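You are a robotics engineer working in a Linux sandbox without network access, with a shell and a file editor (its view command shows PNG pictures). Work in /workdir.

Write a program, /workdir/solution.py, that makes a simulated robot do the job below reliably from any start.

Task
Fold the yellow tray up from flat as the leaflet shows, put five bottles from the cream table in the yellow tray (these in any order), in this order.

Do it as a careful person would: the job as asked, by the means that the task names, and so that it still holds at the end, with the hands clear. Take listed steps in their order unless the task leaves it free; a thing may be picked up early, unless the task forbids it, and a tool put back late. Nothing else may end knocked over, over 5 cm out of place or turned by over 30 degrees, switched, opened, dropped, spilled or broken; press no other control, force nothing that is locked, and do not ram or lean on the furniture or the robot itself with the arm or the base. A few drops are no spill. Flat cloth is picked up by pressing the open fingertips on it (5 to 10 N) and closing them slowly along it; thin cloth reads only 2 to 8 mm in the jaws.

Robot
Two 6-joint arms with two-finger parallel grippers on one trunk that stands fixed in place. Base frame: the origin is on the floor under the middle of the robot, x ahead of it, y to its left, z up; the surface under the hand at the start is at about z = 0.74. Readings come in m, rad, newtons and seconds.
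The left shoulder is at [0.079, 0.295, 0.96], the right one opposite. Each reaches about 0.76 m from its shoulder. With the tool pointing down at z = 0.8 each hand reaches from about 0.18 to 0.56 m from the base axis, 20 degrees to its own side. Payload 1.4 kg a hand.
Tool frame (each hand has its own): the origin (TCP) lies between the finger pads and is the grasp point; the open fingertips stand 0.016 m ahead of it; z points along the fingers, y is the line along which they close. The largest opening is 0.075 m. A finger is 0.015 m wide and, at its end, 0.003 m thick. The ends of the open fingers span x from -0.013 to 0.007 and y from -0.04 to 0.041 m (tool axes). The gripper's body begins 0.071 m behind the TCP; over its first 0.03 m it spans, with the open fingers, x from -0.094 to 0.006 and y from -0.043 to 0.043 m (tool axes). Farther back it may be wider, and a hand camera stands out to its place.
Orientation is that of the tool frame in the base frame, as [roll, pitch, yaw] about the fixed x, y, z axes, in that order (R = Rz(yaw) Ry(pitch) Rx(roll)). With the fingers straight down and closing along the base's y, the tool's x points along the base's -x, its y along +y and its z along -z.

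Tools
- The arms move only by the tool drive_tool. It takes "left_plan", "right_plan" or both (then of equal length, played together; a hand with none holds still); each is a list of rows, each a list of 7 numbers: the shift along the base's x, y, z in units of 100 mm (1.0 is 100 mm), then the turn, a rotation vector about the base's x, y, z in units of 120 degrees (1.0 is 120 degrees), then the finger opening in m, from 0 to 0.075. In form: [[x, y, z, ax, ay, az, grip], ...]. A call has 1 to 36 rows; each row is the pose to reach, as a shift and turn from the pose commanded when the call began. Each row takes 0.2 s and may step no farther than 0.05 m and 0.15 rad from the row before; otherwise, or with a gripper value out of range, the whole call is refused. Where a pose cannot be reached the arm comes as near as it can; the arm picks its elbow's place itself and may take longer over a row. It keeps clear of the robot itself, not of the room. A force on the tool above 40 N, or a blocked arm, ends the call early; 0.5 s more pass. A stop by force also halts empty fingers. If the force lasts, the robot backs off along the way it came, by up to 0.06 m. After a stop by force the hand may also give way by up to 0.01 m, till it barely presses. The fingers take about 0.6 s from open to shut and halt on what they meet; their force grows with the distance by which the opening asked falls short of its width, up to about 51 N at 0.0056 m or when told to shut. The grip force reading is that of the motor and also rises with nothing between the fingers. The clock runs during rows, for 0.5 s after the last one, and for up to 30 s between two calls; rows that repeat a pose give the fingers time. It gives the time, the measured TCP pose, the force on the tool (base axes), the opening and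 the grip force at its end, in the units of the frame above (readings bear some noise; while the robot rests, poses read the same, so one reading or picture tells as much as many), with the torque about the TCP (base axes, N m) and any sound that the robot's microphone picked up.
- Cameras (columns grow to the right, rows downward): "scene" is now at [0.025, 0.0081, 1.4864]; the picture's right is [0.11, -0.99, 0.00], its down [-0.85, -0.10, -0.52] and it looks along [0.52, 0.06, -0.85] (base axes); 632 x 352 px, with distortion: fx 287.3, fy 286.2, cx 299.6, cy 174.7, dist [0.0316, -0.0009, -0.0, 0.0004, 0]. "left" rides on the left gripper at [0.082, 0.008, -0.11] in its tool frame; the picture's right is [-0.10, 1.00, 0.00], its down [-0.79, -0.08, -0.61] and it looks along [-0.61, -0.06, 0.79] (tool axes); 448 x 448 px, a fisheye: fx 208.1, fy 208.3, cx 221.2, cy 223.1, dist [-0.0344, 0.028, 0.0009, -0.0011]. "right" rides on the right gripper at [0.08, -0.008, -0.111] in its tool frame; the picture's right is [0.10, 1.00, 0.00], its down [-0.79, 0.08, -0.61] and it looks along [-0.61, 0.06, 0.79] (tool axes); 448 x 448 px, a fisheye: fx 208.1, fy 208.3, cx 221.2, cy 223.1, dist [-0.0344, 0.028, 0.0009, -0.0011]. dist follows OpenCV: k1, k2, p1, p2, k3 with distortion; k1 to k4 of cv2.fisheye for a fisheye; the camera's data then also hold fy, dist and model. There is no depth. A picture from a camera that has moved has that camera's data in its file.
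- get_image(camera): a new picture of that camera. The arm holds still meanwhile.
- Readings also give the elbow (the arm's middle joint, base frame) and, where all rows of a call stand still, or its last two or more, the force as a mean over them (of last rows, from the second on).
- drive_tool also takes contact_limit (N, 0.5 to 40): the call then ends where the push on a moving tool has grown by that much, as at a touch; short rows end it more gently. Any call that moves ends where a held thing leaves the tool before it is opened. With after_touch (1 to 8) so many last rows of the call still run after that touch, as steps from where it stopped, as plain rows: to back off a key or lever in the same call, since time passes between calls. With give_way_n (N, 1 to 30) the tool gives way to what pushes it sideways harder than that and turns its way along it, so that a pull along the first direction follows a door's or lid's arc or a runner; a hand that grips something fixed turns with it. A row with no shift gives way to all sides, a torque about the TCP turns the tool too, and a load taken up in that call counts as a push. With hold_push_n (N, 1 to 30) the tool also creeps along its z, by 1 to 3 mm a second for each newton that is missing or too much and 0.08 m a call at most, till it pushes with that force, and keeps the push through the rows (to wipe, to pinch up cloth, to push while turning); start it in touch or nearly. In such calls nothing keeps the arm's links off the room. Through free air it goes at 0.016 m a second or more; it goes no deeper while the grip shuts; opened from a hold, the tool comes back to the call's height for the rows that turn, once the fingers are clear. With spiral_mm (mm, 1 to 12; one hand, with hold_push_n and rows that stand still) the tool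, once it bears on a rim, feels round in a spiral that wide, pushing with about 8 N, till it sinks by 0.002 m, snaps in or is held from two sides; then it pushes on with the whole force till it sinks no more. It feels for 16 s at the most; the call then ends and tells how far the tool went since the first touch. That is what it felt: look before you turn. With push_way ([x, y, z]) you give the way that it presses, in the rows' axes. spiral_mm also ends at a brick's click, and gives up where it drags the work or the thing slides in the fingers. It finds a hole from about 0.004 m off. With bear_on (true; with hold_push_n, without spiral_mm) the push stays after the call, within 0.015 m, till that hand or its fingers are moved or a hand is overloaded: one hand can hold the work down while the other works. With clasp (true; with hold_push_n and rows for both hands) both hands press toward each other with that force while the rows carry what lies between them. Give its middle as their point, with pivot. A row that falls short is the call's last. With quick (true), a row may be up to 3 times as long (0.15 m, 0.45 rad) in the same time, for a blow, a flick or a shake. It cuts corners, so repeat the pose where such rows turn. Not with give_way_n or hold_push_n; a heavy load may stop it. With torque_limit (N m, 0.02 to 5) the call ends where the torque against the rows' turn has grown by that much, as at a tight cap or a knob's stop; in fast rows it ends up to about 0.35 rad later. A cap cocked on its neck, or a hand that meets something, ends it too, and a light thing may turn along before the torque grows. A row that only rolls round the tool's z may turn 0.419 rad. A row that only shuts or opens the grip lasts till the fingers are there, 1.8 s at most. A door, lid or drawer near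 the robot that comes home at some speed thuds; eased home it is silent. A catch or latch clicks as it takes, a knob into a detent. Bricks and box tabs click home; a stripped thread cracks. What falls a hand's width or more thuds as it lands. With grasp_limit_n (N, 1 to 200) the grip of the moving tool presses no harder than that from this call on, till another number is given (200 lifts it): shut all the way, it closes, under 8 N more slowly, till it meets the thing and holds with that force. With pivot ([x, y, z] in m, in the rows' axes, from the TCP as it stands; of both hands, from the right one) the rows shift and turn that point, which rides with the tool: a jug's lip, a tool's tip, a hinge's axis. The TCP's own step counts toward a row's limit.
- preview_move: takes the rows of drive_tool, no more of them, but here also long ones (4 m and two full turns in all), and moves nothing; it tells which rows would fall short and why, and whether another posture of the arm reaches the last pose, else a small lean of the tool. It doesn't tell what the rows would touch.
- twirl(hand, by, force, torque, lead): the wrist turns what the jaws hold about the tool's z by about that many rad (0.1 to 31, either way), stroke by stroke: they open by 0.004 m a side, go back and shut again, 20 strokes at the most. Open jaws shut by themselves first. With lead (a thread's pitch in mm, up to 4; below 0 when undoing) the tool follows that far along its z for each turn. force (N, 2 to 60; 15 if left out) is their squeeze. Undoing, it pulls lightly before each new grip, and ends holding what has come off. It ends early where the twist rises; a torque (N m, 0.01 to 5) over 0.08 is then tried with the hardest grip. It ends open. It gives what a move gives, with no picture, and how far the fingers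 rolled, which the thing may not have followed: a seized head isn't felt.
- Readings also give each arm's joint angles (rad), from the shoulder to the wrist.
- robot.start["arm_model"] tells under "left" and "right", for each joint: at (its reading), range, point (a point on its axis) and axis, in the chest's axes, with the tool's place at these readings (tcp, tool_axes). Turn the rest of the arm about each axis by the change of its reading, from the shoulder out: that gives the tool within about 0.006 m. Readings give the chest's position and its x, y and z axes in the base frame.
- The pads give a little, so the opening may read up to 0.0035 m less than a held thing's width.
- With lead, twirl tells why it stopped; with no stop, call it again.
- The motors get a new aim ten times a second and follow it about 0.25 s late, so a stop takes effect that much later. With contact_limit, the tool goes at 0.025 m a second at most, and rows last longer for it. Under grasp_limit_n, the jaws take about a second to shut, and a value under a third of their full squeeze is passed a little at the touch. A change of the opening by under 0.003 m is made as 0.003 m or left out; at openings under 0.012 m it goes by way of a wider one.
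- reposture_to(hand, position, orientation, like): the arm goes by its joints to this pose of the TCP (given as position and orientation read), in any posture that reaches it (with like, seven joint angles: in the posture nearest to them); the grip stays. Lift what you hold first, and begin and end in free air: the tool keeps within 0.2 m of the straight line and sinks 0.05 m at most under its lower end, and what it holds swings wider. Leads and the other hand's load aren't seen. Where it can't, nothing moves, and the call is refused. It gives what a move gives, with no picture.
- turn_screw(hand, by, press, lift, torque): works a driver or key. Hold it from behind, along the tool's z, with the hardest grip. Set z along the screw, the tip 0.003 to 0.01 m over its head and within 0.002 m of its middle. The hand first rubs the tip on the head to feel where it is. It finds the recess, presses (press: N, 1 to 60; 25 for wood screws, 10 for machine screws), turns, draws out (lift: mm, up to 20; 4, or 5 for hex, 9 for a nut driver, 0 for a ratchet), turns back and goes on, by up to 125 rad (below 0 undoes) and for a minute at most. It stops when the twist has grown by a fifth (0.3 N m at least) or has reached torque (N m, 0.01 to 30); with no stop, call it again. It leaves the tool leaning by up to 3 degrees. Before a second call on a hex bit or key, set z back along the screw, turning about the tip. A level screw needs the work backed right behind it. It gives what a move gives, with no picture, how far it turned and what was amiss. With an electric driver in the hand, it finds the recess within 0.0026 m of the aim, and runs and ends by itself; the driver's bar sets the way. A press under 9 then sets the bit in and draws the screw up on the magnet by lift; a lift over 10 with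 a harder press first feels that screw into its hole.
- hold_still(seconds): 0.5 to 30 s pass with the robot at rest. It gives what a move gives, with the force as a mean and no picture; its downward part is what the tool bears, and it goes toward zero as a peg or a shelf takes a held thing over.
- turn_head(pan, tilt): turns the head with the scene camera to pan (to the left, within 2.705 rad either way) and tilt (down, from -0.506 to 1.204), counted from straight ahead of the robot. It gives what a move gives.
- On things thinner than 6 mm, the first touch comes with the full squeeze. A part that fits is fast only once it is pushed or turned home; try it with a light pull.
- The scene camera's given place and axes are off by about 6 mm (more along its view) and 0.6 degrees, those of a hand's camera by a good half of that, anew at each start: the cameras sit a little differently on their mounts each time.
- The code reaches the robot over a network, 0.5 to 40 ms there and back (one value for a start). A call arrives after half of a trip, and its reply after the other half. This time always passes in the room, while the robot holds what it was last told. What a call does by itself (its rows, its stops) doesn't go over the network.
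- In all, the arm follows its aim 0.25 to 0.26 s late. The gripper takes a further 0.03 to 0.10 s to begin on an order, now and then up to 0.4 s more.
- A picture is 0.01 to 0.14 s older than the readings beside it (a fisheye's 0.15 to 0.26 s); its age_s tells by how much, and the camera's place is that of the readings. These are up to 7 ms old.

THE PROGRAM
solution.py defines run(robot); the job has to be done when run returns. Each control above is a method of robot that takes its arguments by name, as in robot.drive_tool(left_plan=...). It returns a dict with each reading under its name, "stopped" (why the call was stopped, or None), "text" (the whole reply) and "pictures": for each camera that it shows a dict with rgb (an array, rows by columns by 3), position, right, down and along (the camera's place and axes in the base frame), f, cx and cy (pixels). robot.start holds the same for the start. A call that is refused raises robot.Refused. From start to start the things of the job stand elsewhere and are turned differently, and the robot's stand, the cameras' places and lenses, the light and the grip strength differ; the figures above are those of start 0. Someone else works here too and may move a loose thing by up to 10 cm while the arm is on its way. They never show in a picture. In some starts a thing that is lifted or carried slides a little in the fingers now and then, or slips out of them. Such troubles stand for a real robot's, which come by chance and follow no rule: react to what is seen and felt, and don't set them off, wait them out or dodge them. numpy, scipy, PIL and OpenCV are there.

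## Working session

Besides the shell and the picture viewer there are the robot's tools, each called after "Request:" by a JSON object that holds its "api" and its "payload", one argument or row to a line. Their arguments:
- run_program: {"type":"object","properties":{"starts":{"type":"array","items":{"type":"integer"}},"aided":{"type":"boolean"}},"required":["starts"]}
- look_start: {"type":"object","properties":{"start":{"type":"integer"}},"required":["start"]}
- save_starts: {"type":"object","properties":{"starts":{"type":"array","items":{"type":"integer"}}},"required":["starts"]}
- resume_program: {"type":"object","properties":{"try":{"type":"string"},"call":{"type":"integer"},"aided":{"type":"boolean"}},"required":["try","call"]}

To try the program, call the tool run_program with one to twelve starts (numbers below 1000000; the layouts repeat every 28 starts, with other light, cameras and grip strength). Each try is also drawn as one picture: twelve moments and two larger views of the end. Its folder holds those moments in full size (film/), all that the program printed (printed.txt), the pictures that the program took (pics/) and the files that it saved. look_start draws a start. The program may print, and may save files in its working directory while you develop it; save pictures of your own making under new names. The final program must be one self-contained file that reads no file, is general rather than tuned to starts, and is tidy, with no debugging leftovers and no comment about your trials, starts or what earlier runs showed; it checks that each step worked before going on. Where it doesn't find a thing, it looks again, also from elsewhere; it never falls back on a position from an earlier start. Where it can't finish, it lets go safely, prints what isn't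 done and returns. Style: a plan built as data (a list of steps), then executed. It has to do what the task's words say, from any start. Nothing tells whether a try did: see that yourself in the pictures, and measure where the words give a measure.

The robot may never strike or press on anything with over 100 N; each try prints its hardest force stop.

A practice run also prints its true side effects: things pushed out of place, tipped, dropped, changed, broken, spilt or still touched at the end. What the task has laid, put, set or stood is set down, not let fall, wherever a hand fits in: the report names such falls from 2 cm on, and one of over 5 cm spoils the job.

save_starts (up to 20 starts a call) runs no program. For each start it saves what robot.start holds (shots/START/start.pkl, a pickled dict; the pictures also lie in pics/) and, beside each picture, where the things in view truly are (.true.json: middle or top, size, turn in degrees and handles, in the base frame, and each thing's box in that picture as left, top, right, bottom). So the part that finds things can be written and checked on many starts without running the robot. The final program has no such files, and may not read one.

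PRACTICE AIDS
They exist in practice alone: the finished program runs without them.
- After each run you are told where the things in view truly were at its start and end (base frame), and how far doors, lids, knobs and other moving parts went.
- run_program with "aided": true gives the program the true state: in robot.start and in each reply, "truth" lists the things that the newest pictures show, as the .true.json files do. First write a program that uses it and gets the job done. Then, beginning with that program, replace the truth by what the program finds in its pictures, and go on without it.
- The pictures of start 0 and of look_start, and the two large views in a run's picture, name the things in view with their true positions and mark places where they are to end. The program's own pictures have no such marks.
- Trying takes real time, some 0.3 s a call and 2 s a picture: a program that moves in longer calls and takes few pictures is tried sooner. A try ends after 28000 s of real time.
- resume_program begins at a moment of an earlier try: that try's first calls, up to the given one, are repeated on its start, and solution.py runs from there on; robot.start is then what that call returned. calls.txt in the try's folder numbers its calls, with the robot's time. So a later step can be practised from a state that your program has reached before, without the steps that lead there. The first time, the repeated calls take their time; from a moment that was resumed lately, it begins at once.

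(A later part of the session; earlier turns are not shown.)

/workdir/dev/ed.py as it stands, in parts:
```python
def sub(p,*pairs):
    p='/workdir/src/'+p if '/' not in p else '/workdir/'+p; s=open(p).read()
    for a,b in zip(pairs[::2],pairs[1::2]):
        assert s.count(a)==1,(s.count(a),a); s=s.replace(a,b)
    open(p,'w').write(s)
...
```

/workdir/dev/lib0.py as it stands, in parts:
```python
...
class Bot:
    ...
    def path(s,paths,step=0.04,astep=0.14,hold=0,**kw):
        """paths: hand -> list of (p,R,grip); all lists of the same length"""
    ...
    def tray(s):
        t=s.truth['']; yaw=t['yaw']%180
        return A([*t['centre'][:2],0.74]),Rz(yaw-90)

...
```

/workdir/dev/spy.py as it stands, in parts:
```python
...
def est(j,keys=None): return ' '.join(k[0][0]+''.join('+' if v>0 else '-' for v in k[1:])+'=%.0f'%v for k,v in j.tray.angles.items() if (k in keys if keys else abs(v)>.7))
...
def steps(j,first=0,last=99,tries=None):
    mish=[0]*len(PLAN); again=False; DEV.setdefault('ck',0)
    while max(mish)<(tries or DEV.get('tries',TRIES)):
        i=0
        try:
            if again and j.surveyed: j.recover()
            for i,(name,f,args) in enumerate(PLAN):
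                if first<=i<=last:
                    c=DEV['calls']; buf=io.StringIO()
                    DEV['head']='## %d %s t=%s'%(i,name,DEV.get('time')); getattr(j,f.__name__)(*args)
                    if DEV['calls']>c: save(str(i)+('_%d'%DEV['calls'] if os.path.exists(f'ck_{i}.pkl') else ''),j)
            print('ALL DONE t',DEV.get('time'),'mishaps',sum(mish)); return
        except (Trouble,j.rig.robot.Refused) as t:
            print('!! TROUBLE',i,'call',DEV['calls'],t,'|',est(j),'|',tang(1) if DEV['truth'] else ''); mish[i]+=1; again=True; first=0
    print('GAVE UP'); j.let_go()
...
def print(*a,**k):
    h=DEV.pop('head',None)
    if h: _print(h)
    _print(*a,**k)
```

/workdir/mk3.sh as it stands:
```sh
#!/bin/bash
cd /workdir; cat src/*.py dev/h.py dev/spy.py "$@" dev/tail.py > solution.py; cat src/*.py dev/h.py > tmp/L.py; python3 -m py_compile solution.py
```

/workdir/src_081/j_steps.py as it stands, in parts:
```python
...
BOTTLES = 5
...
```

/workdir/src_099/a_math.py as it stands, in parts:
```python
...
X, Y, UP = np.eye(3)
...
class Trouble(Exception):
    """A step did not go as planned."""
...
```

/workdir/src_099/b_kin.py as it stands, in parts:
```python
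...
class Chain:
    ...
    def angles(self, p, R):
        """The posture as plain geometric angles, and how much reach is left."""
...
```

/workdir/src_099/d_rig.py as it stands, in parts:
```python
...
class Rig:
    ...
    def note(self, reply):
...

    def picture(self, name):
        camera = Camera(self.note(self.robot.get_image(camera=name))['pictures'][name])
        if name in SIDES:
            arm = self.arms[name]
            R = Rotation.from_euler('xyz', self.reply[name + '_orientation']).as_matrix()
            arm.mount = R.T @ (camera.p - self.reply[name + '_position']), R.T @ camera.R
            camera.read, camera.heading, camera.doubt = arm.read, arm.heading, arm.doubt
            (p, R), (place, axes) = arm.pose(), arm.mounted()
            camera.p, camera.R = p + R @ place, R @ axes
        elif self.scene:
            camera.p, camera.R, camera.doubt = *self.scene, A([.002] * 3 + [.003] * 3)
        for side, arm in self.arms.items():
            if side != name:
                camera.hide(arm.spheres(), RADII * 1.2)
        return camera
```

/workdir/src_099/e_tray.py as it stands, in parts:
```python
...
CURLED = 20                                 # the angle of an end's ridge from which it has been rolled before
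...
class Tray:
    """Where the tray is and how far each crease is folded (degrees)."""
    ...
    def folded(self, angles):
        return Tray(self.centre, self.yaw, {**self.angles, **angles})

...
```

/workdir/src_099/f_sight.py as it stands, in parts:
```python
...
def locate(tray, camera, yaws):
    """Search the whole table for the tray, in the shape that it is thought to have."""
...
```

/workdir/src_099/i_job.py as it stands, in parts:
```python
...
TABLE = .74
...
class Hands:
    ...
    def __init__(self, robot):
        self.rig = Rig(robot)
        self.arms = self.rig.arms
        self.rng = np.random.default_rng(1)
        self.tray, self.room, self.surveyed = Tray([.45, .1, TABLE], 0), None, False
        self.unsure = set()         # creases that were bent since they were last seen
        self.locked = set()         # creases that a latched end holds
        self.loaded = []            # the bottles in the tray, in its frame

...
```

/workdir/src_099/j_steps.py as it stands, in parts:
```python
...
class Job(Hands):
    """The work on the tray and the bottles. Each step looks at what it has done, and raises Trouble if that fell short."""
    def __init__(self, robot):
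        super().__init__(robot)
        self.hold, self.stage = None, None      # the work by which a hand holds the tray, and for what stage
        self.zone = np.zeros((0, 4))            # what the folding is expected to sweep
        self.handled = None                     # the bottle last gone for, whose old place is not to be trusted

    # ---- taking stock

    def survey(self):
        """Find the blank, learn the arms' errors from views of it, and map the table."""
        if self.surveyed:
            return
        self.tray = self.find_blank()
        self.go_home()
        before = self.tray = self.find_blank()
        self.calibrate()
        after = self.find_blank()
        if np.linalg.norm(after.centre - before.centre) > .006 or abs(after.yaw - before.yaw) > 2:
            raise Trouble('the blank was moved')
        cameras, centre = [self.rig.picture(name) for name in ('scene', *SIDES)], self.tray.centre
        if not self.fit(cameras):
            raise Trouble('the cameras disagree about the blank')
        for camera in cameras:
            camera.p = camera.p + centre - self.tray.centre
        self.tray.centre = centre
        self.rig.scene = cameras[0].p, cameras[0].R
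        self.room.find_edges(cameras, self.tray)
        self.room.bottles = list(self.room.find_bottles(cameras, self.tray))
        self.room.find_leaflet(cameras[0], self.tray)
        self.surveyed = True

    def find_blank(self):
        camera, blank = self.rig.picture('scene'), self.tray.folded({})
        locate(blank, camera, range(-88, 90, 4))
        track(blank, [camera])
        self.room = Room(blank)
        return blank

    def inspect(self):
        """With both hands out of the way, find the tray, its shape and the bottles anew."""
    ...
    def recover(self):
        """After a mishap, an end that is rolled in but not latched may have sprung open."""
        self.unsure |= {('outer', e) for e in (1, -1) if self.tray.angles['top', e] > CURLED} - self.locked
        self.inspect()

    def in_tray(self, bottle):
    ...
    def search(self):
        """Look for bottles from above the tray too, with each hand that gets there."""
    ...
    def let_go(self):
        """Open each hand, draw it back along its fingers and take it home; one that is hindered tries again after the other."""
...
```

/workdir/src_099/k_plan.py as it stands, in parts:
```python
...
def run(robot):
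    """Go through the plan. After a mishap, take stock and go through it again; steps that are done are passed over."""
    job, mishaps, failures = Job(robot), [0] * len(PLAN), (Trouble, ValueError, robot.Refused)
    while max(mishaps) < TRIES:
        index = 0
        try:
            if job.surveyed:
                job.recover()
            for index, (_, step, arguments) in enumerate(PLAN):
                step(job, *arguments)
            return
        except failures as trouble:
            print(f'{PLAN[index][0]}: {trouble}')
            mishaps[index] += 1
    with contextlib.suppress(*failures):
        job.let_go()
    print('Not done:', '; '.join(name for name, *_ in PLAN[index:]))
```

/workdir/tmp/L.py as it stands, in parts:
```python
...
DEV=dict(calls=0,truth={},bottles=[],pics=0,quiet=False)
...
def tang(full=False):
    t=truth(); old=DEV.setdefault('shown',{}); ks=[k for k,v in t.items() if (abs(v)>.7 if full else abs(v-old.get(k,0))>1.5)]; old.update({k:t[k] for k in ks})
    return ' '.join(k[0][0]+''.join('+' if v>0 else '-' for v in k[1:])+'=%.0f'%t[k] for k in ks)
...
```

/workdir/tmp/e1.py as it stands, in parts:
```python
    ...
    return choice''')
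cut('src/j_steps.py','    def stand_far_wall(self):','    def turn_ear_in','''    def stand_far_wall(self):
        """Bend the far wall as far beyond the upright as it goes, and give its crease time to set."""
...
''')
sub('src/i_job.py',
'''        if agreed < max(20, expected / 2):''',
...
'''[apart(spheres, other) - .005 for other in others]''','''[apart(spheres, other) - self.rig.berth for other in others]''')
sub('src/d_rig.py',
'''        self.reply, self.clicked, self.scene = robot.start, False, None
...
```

```bash
cd /workdir; python3 - <<'E'
import sys; sys.path.insert(0,'dev')
from ed import *
sub('d_rig.py','''    def picture(self, name):
''','''    def turn_head(self, pan):
        self.note(self.robot.turn_head(pan=pan, tilt=1.))

    def picture(self, name):
''')
sub('i_job.py','Tray([.45, .1, TABLE], 0), None, False','None, None, False')
sub('j_steps.py','''        self.surveyed = True

    def find_blank(self):
        camera, blank = self.rig.picture('scene'), self.tray.folded({})
        locate(blank, camera, range(-88, 90, 4))
''','''        self.surveyed = True
        if len(self.room.bottles) < BOTTLES:
            self.search()

    def find_blank(self):
        camera, blank = self.rig.picture('scene'), Tray(UP * TABLE, 0)
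        if locate(blank, camera, range(-88, 90, 4)) < .25:
            raise Trouble('the blank was not found')
''','''        """After a mishap, an end that is rolled in but not latched may have sprung open."""
        self.unsure |= {('outer', e) for e in (1, -1) if self.tray.angles['top', e] > CURLED} - self.locked
        self.inspect()
''','''        """Look again after a mishap; an end that is rolled in but not latched may have sprung open."""
        if self.surveyed:
            self.unsure |= {('outer', e) for e in (1, -1) if self.tray.angles['top', e] > CURLED} - self.locked
            self.inspect()
        else:
            self.rig.turn_head(next(self.pans))
''','''not to be trusted
''','''not to be trusted
        self.pans = itertools.cycle((0., .5, -.5))      # where to turn the head when the survey fails
''')
sub('k_plan.py','''            if job.surveyed:
''','''            if any(mishaps):
''','''    with contextlib.suppress(*failures):
        job.let_go()
''','''    if job.tray:
        with contextlib.suppress(*failures):
            job.let_go()
''')
sub('dev/spy.py','if again and j.surveyed: j.recover()','if again: j.recover()',"'|',est(j),'|',tang(1)","'|',est(j) if j.tray else '','|',tang(1)")
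E
sed -n '/^class Job/,/def inspect/p' src/j_steps.py
cat > dev/z5.py <<'E'
def run(robot):
    robot.turn_head(pan=2.2,tilt=.6)
    j=Job(robot); DEV['loud']=True; steps(j,0,0)
    print(j.room.near,j.room.left,j.room.right,j.room.leaflet[1:],j.tray.centre,j.tray.yaw)
    j.search(); print(j.tray.centre,j.tray.yaw)
E
./mk3.sh dev/z5.py
```

```text
class Job(Hands):
    """The work on the tray and the bottles. Each step looks at what it has done, and raises Trouble if that fell short."""

    def __init__(self, robot):
        super().__init__(robot)
        self.hold, self.stage = None, None      # the work by which a hand holds the tray, and for what stage
        self.zone = np.zeros((0, 4))            # what the folding is expected to sweep
        self.handled = None                     # the bottle last gone for, whose old place is not to be trusted
        self.pans = itertools.cycle((0., .5, -.5))      # where to turn the head when the survey fails

    # ---- taking stock

    def survey(self):
        """Find the blank, learn the arms' errors from views of it, and map the table."""
        if self.surveyed:
            return
        self.tray = self.find_blank()
        self.go_home()
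        before = self.tray = self.find_blank()
        self.calibrate()
        after = self.find_blank()
        if np.linalg.norm(after.centre - before.centre) > .006 or abs(after.yaw - before.yaw) > 2:
            raise Trouble('the blank was moved')
        cameras, centre = [self.rig.picture(name) for name in ('scene', *SIDES)], self.tray.centre
        if not self.fit(cameras):
            raise Trouble('the cameras disagree about the blank')
        for camera in cameras:
            camera.p = camera.p + centre - self.tray.centre
        self.tray.centre = centre
        self.rig.scene = cameras[0].p, cameras[0].R
        self.room.find_edges(cameras, self.tray)
        self.room.bottles = list(self.room.find_bottles(cameras, self.tray))
        self.room.find_leaflet(cameras[0], self.tray)
        self.surveyed = True
        if len(self.room.bottles) < BOTTLES:
            self.search()

    def find_blank(self):
        camera, blank = self.rig.picture('scene'), Tray(UP * TABLE, 0)
        if locate(blank, camera, range(-88, 90, 4)) < .25:
            raise Trouble('the blank was not found')
        track(blank, [camera])
        self.room = Room(blank)
        return blank

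    def inspect(self):
```

```bash
cd /workdir; python3 - <<'E'
import sys; sys.path.insert(0,'dev')
from ed import *
sub('d_rig.py','''        self.note(self.robot.turn_head(pan=pan, tilt=1.))
''','''        self.note(self.robot.turn_head(pan=pan, tilt=1.))
        self.scene = None
''')
sub('j_steps.py','''        self.hold, self.stage = None, None      # the work by which a hand holds the tray, and for what stage
        self.zone = np.zeros((0, 4))            # what the folding is expected to sweep
        self.handled = None                     # the bottle last gone for, whose old place is not to be trusted
        self.pans = itertools.cycle((0., .5, -.5))      # where to turn the head when the survey fails
''','''        self.hold, self.stage = None, None          # the work by which a hand holds the tray, and for what stage
        self.zone = np.zeros((0, 4))                # what the folding is expected to sweep
        self.handled = None                         # the bottle last gone for, whose old place is not to be trusted
        self.pans = itertools.cycle((0., .4, -.3))  # where to turn the head when the survey fails
''')
E
cat > dev/z5.py <<'E'
def run(robot):
    robot.turn_head(pan=2.2,tilt=.6)
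    j=Job(robot); DEV['loud']=True; DEV['keep']=True
    k=int(abs(robot.start['left_position'][0])*1e4)%3
    for _ in range(k): next(j.pans)
    print('PAN',k)
    steps(j,0,0)
    print('ROOM',j.room.near,j.room.left,j.room.right,j.room.leaflet[1:],j.tray.centre,j.tray.yaw)
    j.search(); print('ROOM',j.tray.centre,j.tray.yaw)
    steps(j)
E
./mk3.sh dev/z5.py
```

```text
(no output)
```

Request:
{"api": "run_program", "payload": {
  "starts": [163,164,166,167,145,147,148,149,150,151,152,154],
  "aided": true
}}

```text
start 163: the program ran to its end; ended at 1110 s after 422 calls; force stops 0; side effects: none; picture: runs/100_start163/film.png
truly, at the start (base frame, m): yellow tray middle [0.553, 0.248, 0.741], turned 63.0 degrees; bottle middle [0.458, 0.464, 0.778], turned -107.0 degrees; yellow tray inside top [0.549, 0.25, 0.743], turned 63.0 degrees; bottle middle [0.639, 0.47, 0.778], turned 113.0 degrees; bottle middle [0.531, 0.491, 0.778], turned 14.0 degrees; bottle middle [0.485, -0.09, 0.778], turned -147.0 degrees; bottle middle [0.682, 0.025, 0.778], turned -123.0 degrees; yellow tray left inner wall middle [0.466, 0.077, 0.741], turned to 0.0 degrees (shut 90.0, open 0.0); yellow tray left back ear middle [0.407, 0.164, 0.741], turned to 0.0 degrees (shut 90.0, open 0.0); yellow tray left wall top middle [0.478, 0.101, 0.741], turned to 0.0 degrees (shut 90.0, open 0.0); yellow tray back wall middle [0.469, 0.29, 0.741], turned to 0.0 degrees (shut 90.0, open 0.0); yellow tray left outer wall middle [0.491, 0.125, 0.741], turned to 0.0 degrees (shut 90.0, open 0.0); deer card middle [0.403, -0.302, 0.824], turned -90.0 degrees; yellow tray left front ear middle [0.571, 0.081, 0.741], turned to 0.0 degrees (shut 90.0, open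 0.0); yellow tray right back ear middle [0.534, 0.415, 0.741], turned to 0.0 degrees (shut 90.0, open 0.0); yellow tray right outer wall middle [0.614, 0.371, 0.741], turned to 0.0 degrees (shut 90.0, open 0.0)
truly, at the end (base frame, m): yellow tray middle [0.453, 0.168, 0.741], turned 85.0 degrees; bottle middle [0.431, 0.229, 0.781], turned 172.0 degrees; yellow tray inside top [0.449, 0.168, 0.743], turned 85.0 degrees; bottle middle [0.41, 0.114, 0.781], turned 25.0 degrees; bottle middle [0.472, 0.235, 0.781], turned 138.0 degrees; bottle middle [0.475, 0.1, 0.781], turned 134.0 degrees; bottle middle [0.682, 0.025, 0.778], turned -123.0 degrees; deer card middle [0.403, -0.302, 0.824], turned -90.0 degrees; yellow tray back wall middle [0.384, 0.174, 0.766], turned to 90.7 degrees (shut 90.0, open 0.0); fish card middle [0.465, -0.38, 0.824], turned -90.0 degrees; yellow tray right wall top middle [0.462, 0.278, 0.789], turned to 91.8 degrees (shut 90.0, open 0.0); yellow tray right inner wall middle [0.462, 0.274, 0.766], turned to 87.3 degrees (shut 90.0, open 0.0); yellow tray right outer wall middle [0.462, 0.281, 0.766], turned to 89.4 degrees (shut 90.0, open 0.0); yellow tray left wall top middle [0.444, 0.058, 0.789], turned to 94.2 degrees (shut 90.0, open 0.0); yellow tray left inner wall middle [0.444, 0.062, 0.765], turned to 84.9 degrees (shut 90.0, open 0.0); yellow tray front wall middle [0.522, 0.162, 0.766], turned to 89.4 degrees (shut 90.0, open 0.0)
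truly, parts that move: yellow tray left inner wall turns from 90 (shut) to 0 (open) degrees: 0 at the start, 0 to 109.9 on the way, 84.9 at the end; yellow tray left back ear turns from 90 (shut) to 0 (open) degrees: 0 at the start, 0 to 127.7 on the way, 89.6 at the end; yellow tray left wall top turns from 90 (shut) to 0 (open) degrees: 0 at the start, 0 to 99.9 on the way, 94.2 at the end; yellow tray back wall turns from 90 (shut) to 0 (open) degrees: 0 at the start, 0 to 91.6 on the way, 90.7 at the end; yellow tray left outer wall turns from 90 (shut) to 0 (open) degrees: 0 at the start, -0.1 to 90.6 on the way, 89.4 at the end; yellow tray left front ear turns from 90 (shut) to 0 (open) degrees: 0 at the start, -9.9 to 133.8 on the way, 89.6 at the end; yellow tray right back ear turns from 90 (shut) to 0 (open) degrees: 0 at the start, 0 to 136.6 on the way, 89.6 at the end; yellow tray right outer wall turns from 90 (shut) to 0 (open) degrees: 0 at the start, -0.1 to 90.7 on the way, 89.4 at the end

start 164: the program ran to its end; ended at 966 s after 379 calls; force stops 1, the hardest at 40 N; side effects: none; picture: runs/100_start164/film.png
truly, at the start (base frame, m): yellow tray middle [0.45, 0.137, 0.741], turned -101.0 degrees; bottle middle [0.513, 0.458, 0.778], turned -32.0 degrees; yellow tray inside top [0.454, 0.136, 0.743], turned -101.0 degrees; bottle middle [0.386, 0.404, 0.778], turned -107.0 degrees; bottle middle [0.415, -0.172, 0.778], turned -176.0 degrees; bottle middle [0.666, 0.359, 0.778], turned 114.0 degrees; bottle middle [0.537, -0.192, 0.778], turned -89.0 degrees; yellow tray right front ear middle [0.333, 0.017, 0.741], turned to 0.0 degrees (shut 90.0, open 0.0); yellow tray right inner wall middle [0.413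, -0.051, 0.741], turned to 0.0 degrees (shut 90.0, open 0.0); yellow tray right wall top middle [0.418, -0.025, 0.741], turned to 0.0 degrees (shut 90.0, open 0.0); yellow tray right outer wall middle [0.424, 0.002, 0.741], turned to 0.0 degrees (shut 90.0, open 0.0); yellow tray left front ear middle [0.387, 0.293, 0.741], turned to 0.0 degrees (shut 90.0, open 0.0); yellow tray front wall middle [0.359, 0.155, 0.741], turned to 0.0 degrees (shut 90.0, open 0.0); yellow tray left outer wall middle [0.477, 0.272, 0.741], turned to 0.0 degrees (shut 90.0, open 0.0); yellow tray left wall top middle [0.482, 0.299, 0.741], turned to 0.0 degrees (shut 90.0, open 0.0); yellow tray right back ear middle [0.513, -0.018, 0.741], turned to 0.0 degrees (shut 90.0, open 0.0)
truly, at the end (base frame, m): yellow tray middle [0.448, 0.119, 0.741], turned -107.0 degrees; bottle middle [0.444, 0.186, 0.781], turned -136.0 degrees; yellow tray inside top [0.452, 0.118, 0.743], turned -107.0 degrees; bottle middle [0.403, 0.065, 0.781], turned 153.0 degrees; bottle middle [0.445, 0.119, 0.781], turned -66.0 degrees; bottle middle [0.452, 0.051, 0.781], turned -92.0 degrees; bottle middle [0.495, 0.171, 0.781], turned 77.0 degrees; deer card middle [0.403, -0.352, 0.824], turned -90.0 degrees; yellow tray front wall middle [0.382, 0.139, 0.766], turned to 89.7 degrees (shut 90.0, open 0.0); yellow tray left wall top middle [0.48, 0.224, 0.789], turned to 92.6 degrees (shut 90.0, open 0.0); fish card middle [0.465, -0.43, 0.824], turned -90.0 degrees; yellow tray left inner wall middle [0.479, 0.221, 0.766], turned to 86.6 degrees (shut 90.0, open 0.0); yellow tray left outer wall middle [0.481, 0.227, 0.766], turned to 89.4 degrees (shut 90.0, open 0.0); yellow tray right wall top middle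 [0.416, 0.013, 0.79], turned to 90.1 degrees (shut 90.0, open 0.0); yellow tray right inner wall middle [0.417, 0.017, 0.766], turned to 89.0 degrees (shut 90.0, open 0.0); yellow tray right outer wall middle [0.415, 0.01, 0.766], turned to 89.4 degrees (shut 90.0, open 0.0)
truly, parts that move: yellow tray right front ear turns from 90 (shut) to 0 (open) degrees: 0 at the start, 0 to 127 on the way, 89.6 at the end; yellow tray right inner wall turns from 90 (shut) to 0 (open) degrees: 0 at the start, 0 to 110.4 on the way, 89 at the end; yellow tray right wall top turns from 90 (shut) to 0 (open) degrees: 0 at the start, 0 to 99.9 on the way, 90.1 at the end; yellow tray right outer wall turns from 90 (shut) to 0 (open) degrees: 0 at the start, 0 to 90.6 on the way, 89.4 at the end; yellow tray left front ear turns from 90 (shut) to 0 (open) degrees: 0 at the start, 0 to 133.8 on the way, 89.6 at the end; yellow tray front wall turns from 90 (shut) to 0 (open) degrees: 0 at the start, -0.1 to 92 on the way, 89.7 at the end; yellow tray left outer wall turns from 90 (shut) to 0 (open) degrees: 0 at the start, -0.3 to 90.7 on the way, 89.4 at the end; yellow tray left wall top turns from 90 (shut) to 0 (open) degrees: 0 at the start, 0 to 99 on the way, 92.6 at the end

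start 166: the program ran to its end; ended at 956 s after 380 calls; force stops 0; side effects: none; picture: runs/100_start166/film.png
truly, at the start (base frame, m): yellow tray middle [0.526, 0.186, 0.741], turned -80.0 degrees; bottle middle [0.513, 0.472, 0.778], turned -10.0 degrees; yellow tray inside top [0.53, 0.187, 0.743], turned -80.0 degrees; bottle middle [0.67, 0.447, 0.778], turned 94.0 degrees; bottle middle [0.405, 0.431, 0.778], turned -60.0 degrees; bottle middle [0.663, -0.014, 0.778], turned -76.0 degrees; bottle middle [0.438, -0.074, 0.778], turned -150.0 degrees; yellow tray left front ear middle [0.412, 0.309, 0.741], turned to 0.0 degrees (shut 90.0, open 0.0); yellow tray right front ear middle [0.459, 0.032, 0.741], turned to 0.0 degrees (shut 90.0, open 0.0); yellow tray front wall middle [0.434, 0.17, 0.741], turned to 0.0 degrees (shut 90.0, open 0.0); deer card middle [0.403, -0.302, 0.824], turned -90.0 degrees; yellow tray left outer wall middle [0.503, 0.322, 0.741], turned to 0.0 degrees (shut 90.0, open 0.0); yellow tray left wall top middle [0.498, 0.349, 0.741], turned to 0.0 degrees (shut 90.0, open 0.0); yellow tray left inner wall middle [0.494, 0.375, 0.741], turned to 0.0 degrees (shut 90.0, open 0.0); yellow tray right wall top middle [0.554, 0.024, 0.741], turned to 0.0 degrees (shut 90.0, open 0.0); yellow tray right inner wall middle [0.559, -0.003, 0.741], turned to 0.0 degrees (shut 90.0, open 0.0)
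truly, at the end (base frame, m): yellow tray middle [0.442, 0.125, 0.741], turned -109.0 degrees; bottle middle [0.396, 0.073, 0.781], turned 169.0 degrees; yellow tray inside top [0.445, 0.123, 0.743], turned -109.0 degrees; bottle middle [0.44, 0.188, 0.781], turned -94.0 degrees; bottle middle [0.441, 0.124, 0.781], turned -23.0 degrees; bottle middle [0.492, 0.178, 0.781], turned 37.0 degrees; bottle middle [0.445, 0.054, 0.781], turned -133.0 degrees; deer card middle [0.403, -0.302, 0.824], turned -90.0 degrees; fish card middle [0.465, -0.38, 0.824], turned -90.0 degrees; yellow tray front wall middle [0.377, 0.147, 0.766], turned to 90.6 degrees (shut 90.0, open 0.0); yellow tray left wall top middle [0.477, 0.229, 0.789], turned to 90.7 degrees (shut 90.0, open 0.0); yellow tray left inner wall middle [0.476, 0.225, 0.766], turned to 88.5 degrees (shut 90.0, open 0.0); yellow tray left outer wall middle [0.478, 0.232, 0.766], turned to 89.4 degrees (shut 90.0, open 0.0); yellow tray right wall top middle [0.406, 0.02, 0.79], turned to 89.6 degrees (shut 90.0, open 0.0); car card middle [0.521, -0.458, 0.824], turned -90.0 degrees; yellow tray right inner wall middle [0.408, 0.024, 0.766], turned to 89.6 degrees (shut 90.0, open 0.0)
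truly, parts that move: yellow tray left front ear turns from 90 (shut) to 0 (open) degrees: 0 at the start, 0 to 131.9 on the way, 89.6 at the end; yellow tray right front ear turns from 90 (shut) to 0 (open) degrees: 0 at the start, 0 to 128.7 on the way, 89.6 at the end; yellow tray front wall turns from 90 (shut) to 0 (open) degrees: 0 at the start, 0 to 92.9 on the way, 90.6 at the end; yellow tray left outer wall turns from 90 (shut) to 0 (open) degrees: 0 at the start, 0 to 90.6 on the way, 89.4 at the end; yellow tray left wall top turns from 90 (shut) to 0 (open) degrees: 0 at the start, 0 to 99.5 on the way, 90.7 at the end; yellow tray left inner wall turns from 90 (shut) to 0 (open) degrees: 0 at the start, 0 to 112.2 on the way, 88.5 at the end; yellow tray right wall top turns from 90 (shut) to 0 (open) degrees: 0 at the start, 0 to 99.9 on the way, 89.6 at the end; yellow tray right inner wall turns from 90 (shut) to 0 (open) degrees: 0 at the start, 0 to 110.7 on the way, 89.6 at the end

start 167: the program ran to its end; ended at 926 s after 357 calls; force stops 0; side effects: none; picture: runs/100_start167/film.png
truly, at the start (base frame, m): yellow tray middle [0.521, 0.018, 0.741], turned -105.0 degrees; bottle middle [0.628, 0.292, 0.778], turned 83.0 degrees; yellow tray inside top [0.525, 0.017, 0.743], turned -105.0 degrees; bottle middle [0.452, 0.256, 0.778], turned -97.0 degrees; bottle middle [0.713, -0.188, 0.778], turned -88.0 degrees; bottle middle [0.476, -0.24, 0.778], turned 150.0 degrees; bottle middle [0.556, 0.323, 0.778], turned 9.0 degrees; yellow tray right front ear middle [0.397, -0.094, 0.741], turned to 0.0 degrees (shut 90.0, open 0.0); yellow tray left front ear middle [0.468, 0.178, 0.741], turned to 0.0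 degrees (shut 90.0, open 0.0); yellow tray front wall middle [0.431, 0.042, 0.741], turned to 0.0 degrees (shut 90.0, open 0.0); yellow tray right inner wall middle [0.473, -0.167, 0.741], turned to 0.0 degrees (shut 90.0, open 0.0); yellow tray right wall top middle [0.479, -0.141, 0.741], turned to 0.0 degrees (shut 90.0, open 0.0); yellow tray right outer wall middle [0.486, -0.115, 0.741], turned to 0.0 degrees (shut 90.0, open 0.0); yellow tray left outer wall middle [0.556, 0.152, 0.741], turned to 0.0 degrees (shut 90.0, open 0.0); yellow tray left wall top middle [0.563, 0.178, 0.741], turned to 0.0 degrees (shut 90.0, open 0.0); yellow tray left inner wall middle [0.569, 0.204, 0.741], turned to 0.0 degrees (shut 90.0, open 0.0)
truly, at the end (base frame, m): yellow tray middle [0.488, 0.025, 0.741], turned -83.0 degrees; bottle middle [0.452, 0.081, 0.781], turned -91.0 degrees; yellow tray inside top [0.492, 0.025, 0.743], turned -83.0 degrees; bottle middle [0.504, 0.092, 0.781], turned 147.0 degrees; bottle middle [0.471, -0.047, 0.781], turned 156.0 degrees; bottle middle [0.488, 0.027, 0.781], turned -1.0 degrees; bottle middle [0.52, -0.035, 0.781], turned -57.0 degrees; deer card middle [0.453, -0.452, 0.824], turned -90.0 degrees; yellow tray left wall top middle [0.474, 0.134, 0.79], turned to 89.1 degrees (shut 90.0, open 0.0); yellow tray left outer wall middle [0.473, 0.138, 0.766], turned to 89.4 degrees (shut 90.0, open 0.0); yellow tray left inner wall middle [0.474, 0.13, 0.766], turned to 90.0 degrees (shut 90.0, open 0.0); yellow tray right wall top middle [0.502, -0.084, 0.789], turned to 92.7 degrees (shut 90.0, open 0.0); yellow tray right outer wall middle [0.502, -0.088, 0.766], turned to 89.4 degrees (shut 90.0, open 0.0); yellow tray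 right inner wall middle [0.501, -0.081, 0.766], turned to 86.4 degrees (shut 90.0, open 0.0); yellow tray front wall middle [0.42, 0.016, 0.766], turned to 90.6 degrees (shut 90.0, open 0.0); fish card middle [0.515, -0.53, 0.824], turned -90.0 degrees
truly, parts that move: yellow tray right front ear turns from 90 (shut) to 0 (open) degrees: 0 at the start, 0 to 130.4 on the way, 89.6 at the end; yellow tray left front ear turns from 90 (shut) to 0 (open) degrees: 0 at the start, 0 to 130.9 on the way, 89.6 at the end; yellow tray front wall turns from 90 (shut) to 0 (open) degrees: 0 at the start, 0 to 91.9 on the way, 90.6 at the end; yellow tray right inner wall turns from 90 (shut) to 0 (open) degrees: 0 at the start, 0 to 109.6 on the way, 86.4 at the end; yellow tray right wall top turns from 90 (shut) to 0 (open) degrees: 0 at the start, 0 to 100 on the way, 92.7 at the end; yellow tray right outer wall turns from 90 (shut) to 0 (open) degrees: 0 at the start, 0 to 90.6 on the way, 89.4 at the end; yellow tray left outer wall turns from 90 (shut) to 0 (open) degrees: 0 at the start, -0.2 to 90.6 on the way, 89.4 at the end; yellow tray left wall top turns from 90 (shut) to 0 (open) degrees: 0 at the start, 0 to 99.5 on the way, 89.1 at the end

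start 145: the program ran to its end; ended at 927 s after 369 calls; force stops 0; side effects: none; picture: runs/100_start145/film.png
truly, at the start (base frame, m): yellow tray middle [0.384, 0.14, 0.741], turned -87.0 degrees; bottle middle [0.409, -0.113, 0.778], turned -175.0 degrees; yellow tray inside top [0.388, 0.14, 0.743], turned -87.0 degrees; bottle middle [0.388, 0.408, 0.778], turned -83.0 degrees; bottle middle [0.463, 0.42, 0.778], turned 2.0 degrees; bottle middle [0.623, -0.166, 0.778], turned -101.0 degrees; bottle middle [0.62, 0.413, 0.778], turned 54.0 degrees; yellow tray right front ear middle [0.299, -0.005, 0.741], turned to 0.0 degrees (shut 90.0, open 0.0); yellow tray left front ear middle [0.286, 0.276, 0.741], turned to 0.0 degrees (shut 90.0, open 0.0); yellow tray left outer wall middle [0.378, 0.278, 0.741], turned to 0.0 degrees (shut 90.0, open 0.0); yellow tray left wall top middle [0.376, 0.305, 0.741], turned to 0.0 degrees (shut 90.0, open 0.0); yellow tray left inner wall middle [0.375, 0.332, 0.741], turned to 0.0 degrees (shut 90.0, open 0.0); yellow tray front wall middle [0.291, 0.136, 0.741], turned to -0.0 degrees (shut 90.0, open 0.0); yellow tray right wall top middle [0.392, -0.024, 0.741], turned to 0.0 degrees (shut 90.0, open 0.0); yellow tray right inner wall middle [0.394, -0.051, 0.741], turned to 0.0 degrees (shut 90.0, open 0.0); yellow tray right outer wall middle [0.391, 0.003, 0.741], turned to 0.0 degrees (shut 90.0, open 0.0)
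truly, at the end (base frame, m): yellow tray middle [0.428, 0.122, 0.741], turned -109.0 degrees; bottle middle [0.422, 0.193, 0.781], turned -114.0 degrees; yellow tray inside top [0.432, 0.121, 0.743], turned -109.0 degrees; bottle middle [0.385, 0.07, 0.781], turned 143.0 degrees; bottle middle [0.426, 0.118, 0.781], turned -27.0 degrees; bottle middle [0.471, 0.171, 0.781], turned 10.0 degrees; bottle middle [0.432, 0.051, 0.781], turned -155.0 degrees; deer card middle [0.353, -0.352, 0.824], turned -90.0 degrees; yellow tray front wall middle [0.362, 0.144, 0.766], turned to 89.5 degrees (shut 90.0, open 0.0); yellow tray left wall top middle [0.463, 0.227, 0.789], turned to 90.8 degrees (shut 90.0, open 0.0); fish card middle [0.415, -0.43, 0.824], turned -90.0 degrees; yellow tray left inner wall middle [0.462, 0.223, 0.766], turned to 88.4 degrees (shut 90.0, open 0.0); yellow tray left outer wall middle [0.464, 0.23, 0.766], turned to 89.4 degrees (shut 90.0, open 0.0); yellow tray right wall top middle [0.393, 0.018, 0.79], turned to 88.7 degrees (shut 90.0, open 0.0); yellow tray right inner wall middle [0.394, 0.021, 0.766], turned to 90.4 degrees (shut 90.0, open 0.0); yellow tray back wall middle [0.493, 0.1, 0.766], turned to 89.4 degrees (shut 90.0, open 0.0)
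truly, parts that move: yellow tray right front ear turns from 90 (shut) to 0 (open) degrees: 0 at the start, 0 to 124.6 on the way, 89.6 at the end; yellow tray left front ear turns from 90 (shut) to 0 (open) degrees: 0 at the start, 0 to 130.4 on the way, 89.6 at the end; yellow tray left outer wall turns from 90 (shut) to 0 (open) degrees: 0 at the start, 0 to 90.7 on the way, 89.4 at the end; yellow tray left wall top turns from 90 (shut) to 0 (open) degrees: 0 at the start, 0 to 99.2 on the way, 90.8 at the end; yellow tray left inner wall turns from 90 (shut) to 0 (open) degrees: 0 at the start, 0 to 111.2 on the way, 88.4 at the end; yellow tray front wall turns from 90 (shut) to 0 (open) degrees: -0 at the start, -0 to 92.4 on the way, 89.5 at the end; yellow tray right wall top turns from 90 (shut) to 0 (open) degrees: 0 at the start, 0 to 99.7 on the way, 88.7 at the end; yellow tray right inner wall turns from 90 (shut) to 0 (open) degrees: 0 at the start, 0 to 110.1 on the way, 90.4 at the end

start 147: the program ran to its end; ended at 867 s after 339 calls; force stops 0; side effects: none; picture: runs/100_start147/film.png
truly, at the start (base frame, m): yellow tray middle [0.378, 0.149, 0.741], turned -103.0 degrees; bottle middle [0.374, -0.162, 0.778], turned 169.0 degrees; yellow tray inside top [0.382, 0.149, 0.743], turned -103.0 degrees; bottle middle [0.544, -0.067, 0.778], turned -69.0 degrees; bottle middle [0.419, 0.444, 0.778], turned 20.0 degrees; bottle middle [0.315, 0.437, 0.778], turned -71.0 degrees; bottle middle [0.505, 0.414, 0.778], turned 124.0 degrees; yellow tray right front ear middle [0.258, 0.032, 0.741], turned to 0.0 degrees (shut 90.0, open 0.0); yellow tray right wall top middle [0.342, -0.011, 0.741], turned to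 0.0 degrees (shut 90.0, open 0.0); yellow tray right outer wall middle [0.348, 0.015, 0.741], turned to 0.0 degrees (shut 90.0, open 0.0); yellow tray right inner wall middle [0.336, -0.038, 0.741], turned to 0.0 degrees (shut 90.0, open 0.0); yellow tray front wall middle [0.287, 0.17, 0.741], turned to 0.0 degrees (shut 90.0, open 0.0); yellow tray right back ear middle [0.437, -0.008, 0.741], turned to 0.0 degrees (shut 90.0, open 0.0); yellow tray left front ear middle [0.319, 0.307, 0.741], turned to 0.0 degrees (shut 90.0, open 0.0); yellow tray left outer wall middle [0.408, 0.284, 0.741], turned to 0.0 degrees (shut 90.0, open 0.0); yellow tray left wall top middle [0.414, 0.31, 0.741], turned to 0.0 degrees (shut 90.0, open 0.0)
truly, at the end (base frame, m): yellow tray middle [0.392, 0.109, 0.741], turned -97.0 degrees; bottle middle [0.414, 0.041, 0.781], turned 106.0 degrees; yellow tray inside top [0.396, 0.109, 0.743], turned -97.0 degrees; bottle middle [0.373, 0.174, 0.781], turned -88.0 degrees; bottle middle [0.362, 0.049, 0.781], turned -3.0 degrees; bottle middle [0.39, 0.109, 0.781], turned 129.0 degrees; bottle middle [0.423, 0.172, 0.781], turned -70.0 degrees; deer card middle [0.303, -0.352, 0.824], turned -90.0 degrees; yellow tray left wall top middle [0.406, 0.219, 0.79], turned to 90.1 degrees (shut 90.0, open 0.0); fish card middle [0.365, -0.43, 0.824], turned -90.0 degrees; yellow tray left outer wall middle [0.407, 0.222, 0.766], turned to 89.4 degrees (shut 90.0, open 0.0); yellow tray left inner wall middle [0.406, 0.215, 0.766], turned to 89.0 degrees (shut 90.0, open 0.0); yellow tray front wall middle [0.324, 0.118, 0.766], turned to 90.6 degrees (shut 90.0, open 0.0); car card middle [0.421, -0.508, 0.824], turned -90.0 degrees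; yellow tray back wall middle [0.461, 0.1, 0.766], turned to 89.4 degrees (shut 90.0, open 0.0); yellow tray right wall top middle [0.378, 0.0, 0.789], turned to 93.8 degrees (shut 90.0, open 0.0)
truly, parts that move: yellow tray right front ear turns from 90 (shut) to 0 (open) degrees: 0 at the start, 0 to 122.4 on the way, 89.6 at the end; yellow tray right wall top turns from 90 (shut) to 0 (open) degrees: 0 at the start, 0 to 100 on the way, 93.8 at the end; yellow tray right outer wall turns from 90 (shut) to 0 (open) degrees: 0 at the start, 0 to 90.6 on the way, 89.4 at the end; yellow tray right inner wall turns from 90 (shut) to 0 (open) degrees: 0 at the start, 0 to 110 on the way, 85.3 at the end; yellow tray front wall turns from 90 (shut) to 0 (open) degrees: 0 at the start, 0 to 91.9 on the way, 90.6 at the end; yellow tray right back ear turns from 90 (shut) to 0 (open) degrees: 0 at the start, -1.1 to 130.9 on the way, 89.6 at the end; yellow tray left front ear turns from 90 (shut) to 0 (open) degrees: 0 at the start, 0 to 130.6 on the way, 89.6 at the end; yellow tray left outer wall turns from 90 (shut) to 0 (open) degrees: 0 at the start, 0 to 90.6 on the way, 89.4 at the end

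start 148: the program ran to its end; ended at 983 s after 384 calls; force stops 0; side effects: none; picture: runs/100_start148/film.png
truly, at the start (base frame, m): yellow tray middle [0.455, 0.029, 0.741], turned -93.0 degrees; bottle middle [0.65, -0.265, 0.778], turned -87.0 degrees; yellow tray inside top [0.459, 0.029, 0.743], turned -93.0 degrees; bottle middle [0.616, 0.346, 0.778], turned 80.0 degrees; bottle middle [0.407, 0.274, 0.778], turned -116.0 degrees; bottle middle [0.499, 0.352, 0.778], turned 4.0 degrees; bottle middle [0.428, -0.22, 0.778], turned -163.0 degrees; yellow tray right front ear middle [0.356, -0.107, 0.741], turned to 0.0 degrees (shut 90.0, open 0.0); yellow tray front wall middle [0.362, 0.034, 0.741], turned to 0.0 degrees (shut 90.0, open 0.0); yellow tray left front ear middle [0.37, 0.174, 0.741], turned to 0.0 degrees (shut 90.0, open 0.0); yellow tray left inner wall middle [0.465, 0.22, 0.741], turned to 0.0 degrees (shut 90.0, open 0.0); yellow tray left wall top middle [0.463, 0.194, 0.741], turned to 0.0 degrees (shut 90.0, open 0.0); yellow tray right outer wall middle [0.448, -0.108, 0.741], turned to 0.0 degrees (shut 90.0, open 0.0); yellow tray left outer wall middle [0.462, 0.166, 0.741], turned to 0.0 degrees (shut 90.0, open 0.0); yellow tray right wall top middle [0.447, -0.136, 0.741], turned to 0.0 degrees (shut 90.0, open 0.0); yellow tray right inner wall middle [0.445, -0.163, 0.741], turned to 0.0 degrees (shut 90.0, open 0.0)
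truly, at the end (base frame, m): yellow tray middle [0.449, 0.054, 0.741], turned -105.0 degrees; bottle middle [0.441, 0.118, 0.781], turned -130.0 degrees; yellow tray inside top [0.453, 0.053, 0.743], turned -105.0 degrees; bottle middle [0.447, 0.053, 0.781], turned -38.0 degrees; bottle middle [0.406, 0.001, 0.781], turned 176.0 degrees; bottle middle [0.49, 0.107, 0.781], turned 65.0 degrees; bottle middle [0.458, -0.017, 0.781], turned -100.0 degrees; deer card middle [0.403, -0.452, 0.824], turned -90.0 degrees; yellow tray left wall top middle [0.478, 0.16, 0.789], turned to 92.1 degrees (shut 90.0, open 0.0); yellow tray right wall top middle [0.42, -0.053, 0.79], turned to 90.2 degrees (shut 90.0, open 0.0); yellow tray front wall middle [0.383, 0.072, 0.766], turned to 90.6 degrees (shut 90.0, open 0.0); yellow tray left outer wall middle [0.479, 0.163, 0.766], turned to 89.4 degrees (shut 90.0, open 0.0); yellow tray left inner wall middle [0.477, 0.156, 0.766], turned to 87.0 degrees (shut 90.0, open 0.0); yellow tray right outer wall middle [0.419, -0.056, 0.766], turned to 89.4 degrees (shut 90.0, open 0.0); yellow tray right inner wall middle [0.421, -0.049, 0.766], turned to 89.0 degrees (shut 90.0, open 0.0); fish card middle [0.465, -0.53, 0.824], turned -90.0 degrees
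truly, parts that move: yellow tray right front ear turns from 90 (shut) to 0 (open) degrees: 0 at the start, 0 to 129.9 on the way, 89.6 at the end; yellow tray front wall turns from 90 (shut) to 0 (open) degrees: 0 at the start, 0 to 91.9 on the way, 90.6 at the end; yellow tray left front ear turns from 90 (shut) to 0 (open) degrees: 0 at the start, 0 to 135.2 on the way, 89.6 at the end; yellow tray left inner wall turns from 90 (shut) to 0 (open) degrees: 0 at the start, 0 to 106.8 on the way, 87 at the end; yellow tray left wall top turns from 90 (shut) to 0 (open) degrees: 0 at the start, 0 to 99.5 on the way, 92.1 at the end; yellow tray right outer wall turns from 90 (shut) to 0 (open) degrees: 0 at the start, 0 to 90.6 on the way, 89.4 at the end; yellow tray left outer wall turns from 90 (shut) to 0 (open) degrees: 0 at the start, -0.3 to 90.7 on the way, 89.4 at the end; yellow tray right wall top turns from 90 (shut) to 0 (open) degrees: 0 at the start, 0 to 99.9 on the way, 90.2 at the end

start 149: the program ran to its end; ended at 919 s after 357 calls; force stops 0; side effects: none; picture: runs/100_start149/film.png
truly, at the start (base frame, m): yellow tray middle [0.536, 0.055, 0.741], turned -67.0 degrees; bottle middle [0.419, 0.28, 0.778], turned -86.0 degrees; yellow tray inside top [0.539, 0.056, 0.743], turned -67.0 degrees; bottle middle [0.669, -0.165, 0.778], turned -109.0 degrees; bottle middle [0.612, 0.3, 0.778], turned 98.0 degrees; bottle middle [0.501, -0.253, 0.778], turned -158.0 degrees; bottle middle [0.513, 0.314, 0.778], turned -30.0 degrees; deer card middle [0.403, -0.452, 0.824], turned -90.0 degrees; fish card middle [0.465, -0.53, 0.824], turned -90.0 degrees; yellow tray left front ear middle [0.396, 0.148, 0.741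], turned to 0.0 degrees (shut 90.0, open 0.0); car card middle [0.521, -0.608, 0.824], turned -90.0 degrees; yellow tray left inner wall middle [0.461, 0.231, 0.741], turned to 0.0 degrees (shut 90.0, open 0.0); yellow tray left wall top middle [0.471, 0.207, 0.741], turned to 0.0 degrees (shut 90.0, open 0.0); yellow tray left outer wall middle [0.482, 0.181, 0.741], turned to 0.0 degrees (shut 90.0, open 0.0); yellow tray left back ear middle [0.565, 0.22, 0.741], turned to 0.0 degrees (shut 90.0, open 0.0); yellow tray front wall middle [0.45, 0.018, 0.741], turned to 0.0 degrees (shut 90.0, open 0.0)
truly, at the end (base frame, m): yellow tray middle [0.481, -0.026, 0.741], turned -109.0 degrees; bottle middle [0.478, 0.046, 0.781], turned -96.0 degrees; yellow tray inside top [0.485, -0.027, 0.743], turned -109.0 degrees; bottle middle [0.432, -0.078, 0.781], turned -176.0 degrees; bottle middle [0.482, -0.028, 0.781], turned -66.0 degrees; bottle middle [0.521, 0.027, 0.781], turned 64.0 degrees; bottle middle [0.487, -0.097, 0.781], turned -160.0 degrees; deer card middle [0.403, -0.452, 0.824], turned -90.0 degrees; yellow tray right wall top middle [0.445, -0.13, 0.79], turned to 89.1 degrees (shut 90.0, open 0.0); yellow tray right outer wall middle [0.444, -0.133, 0.766], turned to 89.4 degrees (shut 90.0, open 0.0); yellow tray right inner wall middle [0.446, -0.126, 0.766], turned to 90.0 degrees (shut 90.0, open 0.0); yellow tray left wall top middle [0.517, 0.078, 0.789], turned to 92.6 degrees (shut 90.0, open 0.0); fish card middle [0.465, -0.53, 0.824], turned -90.0 degrees; yellow tray front wall middle [0.416, -0.003, 0.766], turned to 90.6 degrees (shut 90.0, open 0.0); yellow tray left outer wall middle [0.518, 0.082, 0.766], turned to 89.4 degrees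 (shut 90.0, open 0.0); yellow tray left inner wall middle [0.516, 0.075, 0.766], turned to 86.6 degrees (shut 90.0, open 0.0)
truly, parts that move: yellow tray left front ear turns from 90 (shut) to 0 (open) degrees: 0 at the start, 0 to 135.8 on the way, 89.6 at the end; yellow tray left inner wall turns from 90 (shut) to 0 (open) degrees: 0 at the start, 0 to 108.3 on the way, 86.6 at the end; yellow tray left wall top turns from 90 (shut) to 0 (open) degrees: 0 at the start, 0 to 99.4 on the way, 92.6 at the end; yellow tray left outer wall turns from 90 (shut) to 0 (open) degrees: 0 at the start, 0 to 90.7 on the way, 89.4 at the end; yellow tray left back ear turns from 90 (shut) to 0 (open) degrees: 0 at the start, -2.5 to 130.9 on the way, 89.6 at the end; yellow tray front wall turns from 90 (shut) to 0 (open) degrees: 0 at the start, 0 to 92.1 on the way, 90.6 at the end; yellow tray right front ear turns from 90 (shut) to 0 (open) degrees: 0 at the start, 0 to 130.3 on the way, 89.6 at the end; yellow tray back wall turns from 90 (shut) to 0 (open) degrees: 0 at the start, -0.2 to 139.4 on the way, 89.4 at the end

start 150: the program ran to its end; ended at 915 s after 363 calls; force stops 0; side effects: none; picture: runs/100_start150/film.png
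truly, at the start (base frame, m): yellow tray middle [0.441, 0.21, 0.741], turned 109.0 degrees; bottle middle [0.527, -0.14, 0.778], turned -98.0 degrees; yellow tray inside top [0.437, 0.209, 0.743], turned 109.0 degrees; bottle middle [0.382, 0.499, 0.778], turned -111.0 degrees; bottle middle [0.428, -0.133, 0.778], turned -155.0 degrees; bottle middle [0.463, 0.511, 0.778], turned 26.0 degrees; bottle middle [0.637, 0.4, 0.778], turned 91.0 degrees; yellow tray right inner wall middle [0.377, 0.391, 0.741], turned to 0.0 degrees (shut 90.0, open 0.0); yellow tray right wall top middle [0.386, 0.365, 0.741], turned to 0.0 degrees (shut 90.0, open 0.0); yellow tray right outer wall middle [0.395, 0.34, 0.741], turned to 0.0 degrees (shut 90.0, open 0.0); yellow tray right back ear middle [0.307, 0.312, 0.741], turned to 0.0 degrees (shut 90.0, open 0.0); yellow tray right front ear middle [0.481, 0.373, 0.741], turned to 0.0 degrees (shut 90.0, open 0.0); yellow tray left back ear middle [0.401, 0.047, 0.741], turned to 0.0 degrees (shut 90.0, open 0.0); yellow tray back wall middle [0.353, 0.179, 0.741], turned to 0.0 degrees (shut 90.0, open 0.0); yellow tray left wall top middle [0.496, 0.054, 0.741], turned to 0.0 degrees (shut 90.0, open 0.0); yellow tray left outer wall middle [0.486, 0.08, 0.741], turned to 0.0 degrees (shut 90.0, open 0.0)
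truly, at the end (base frame, m): yellow tray middle [0.417, 0.13, 0.741], turned 74.0 degrees; bottle middle [0.407, 0.2, 0.781], turned -143.0 degrees; yellow tray inside top [0.413, 0.131, 0.743], turned 74.0 degrees; bottle middle [0.376, 0.075, 0.781], turned 169.0 degrees; bottle middle [0.416, 0.124, 0.781], turned 12.0 degrees; bottle middle [0.429, 0.059, 0.781], turned -108.0 degrees; bottle middle [0.457, 0.185, 0.781], turned 50.0 degrees; deer card middle [0.353, -0.302, 0.824], turned -90.0 degrees; fish card middle [0.415, -0.38, 0.824], turned -90.0 degrees; yellow tray right wall top middle [0.447, 0.236, 0.789], turned to 90.6 degrees (shut 90.0, open 0.0); yellow tray back wall middle [0.351, 0.149, 0.766], turned to 90.6 degrees (shut 90.0, open 0.0); yellow tray right inner wall middle [0.446, 0.232, 0.766], turned to 88.5 degrees (shut 90.0, open 0.0); yellow tray right outer wall middle [0.448, 0.239, 0.766], turned to 89.4 degrees (shut 90.0, open 0.0); car card middle [0.471, -0.458, 0.824], turned -90.0 degrees; yellow tray left wall top middle [0.386, 0.024, 0.789], turned to 91.1 degrees (shut 90.0, open 0.0); yellow tray front wall middle [0.483, 0.111, 0.766], turned to 89.4 degrees (shut 90.0, open 0.0)
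truly, parts that move: yellow tray right inner wall turns from 90 (shut) to 0 (open) degrees: 0 at the start, 0 to 110.2 on the way, 88.5 at the end; yellow tray right wall top turns from 90 (shut) to 0 (open) degrees: 0 at the start, 0 to 99 on the way, 90.6 at the end; yellow tray right outer wall turns from 90 (shut) to 0 (open) degrees: 0 at the start, 0 to 90.6 on the way, 89.4 at the end; yellow tray right back ear turns from 90 (shut) to 0 (open) degrees: 0 at the start, 0 to 133.8 on the way, 89.6 at the end; yellow tray right front ear turns from 90 (shut) to 0 (open) degrees: 0 at the start, -3.4 to 135.2 on the way, 89.6 at the end; yellow tray left back ear turns from 90 (shut) to 0 (open) degrees: 0 at the start, 0 to 128 on the way, 89.6 at the end; yellow tray back wall turns from 90 (shut) to 0 (open) degrees: 0 at the start, 0 to 92.6 on the way, 90.6 at the end; yellow tray left wall top turns from 90 (shut) to 0 (open) degrees: 0 at the start, 0 to 100 on the way, 91.1 at the end

start 151: the program ran to its end; ended at 894 s after 342 calls; force stops 0; side effects: none; picture: runs/100_start151/film.png
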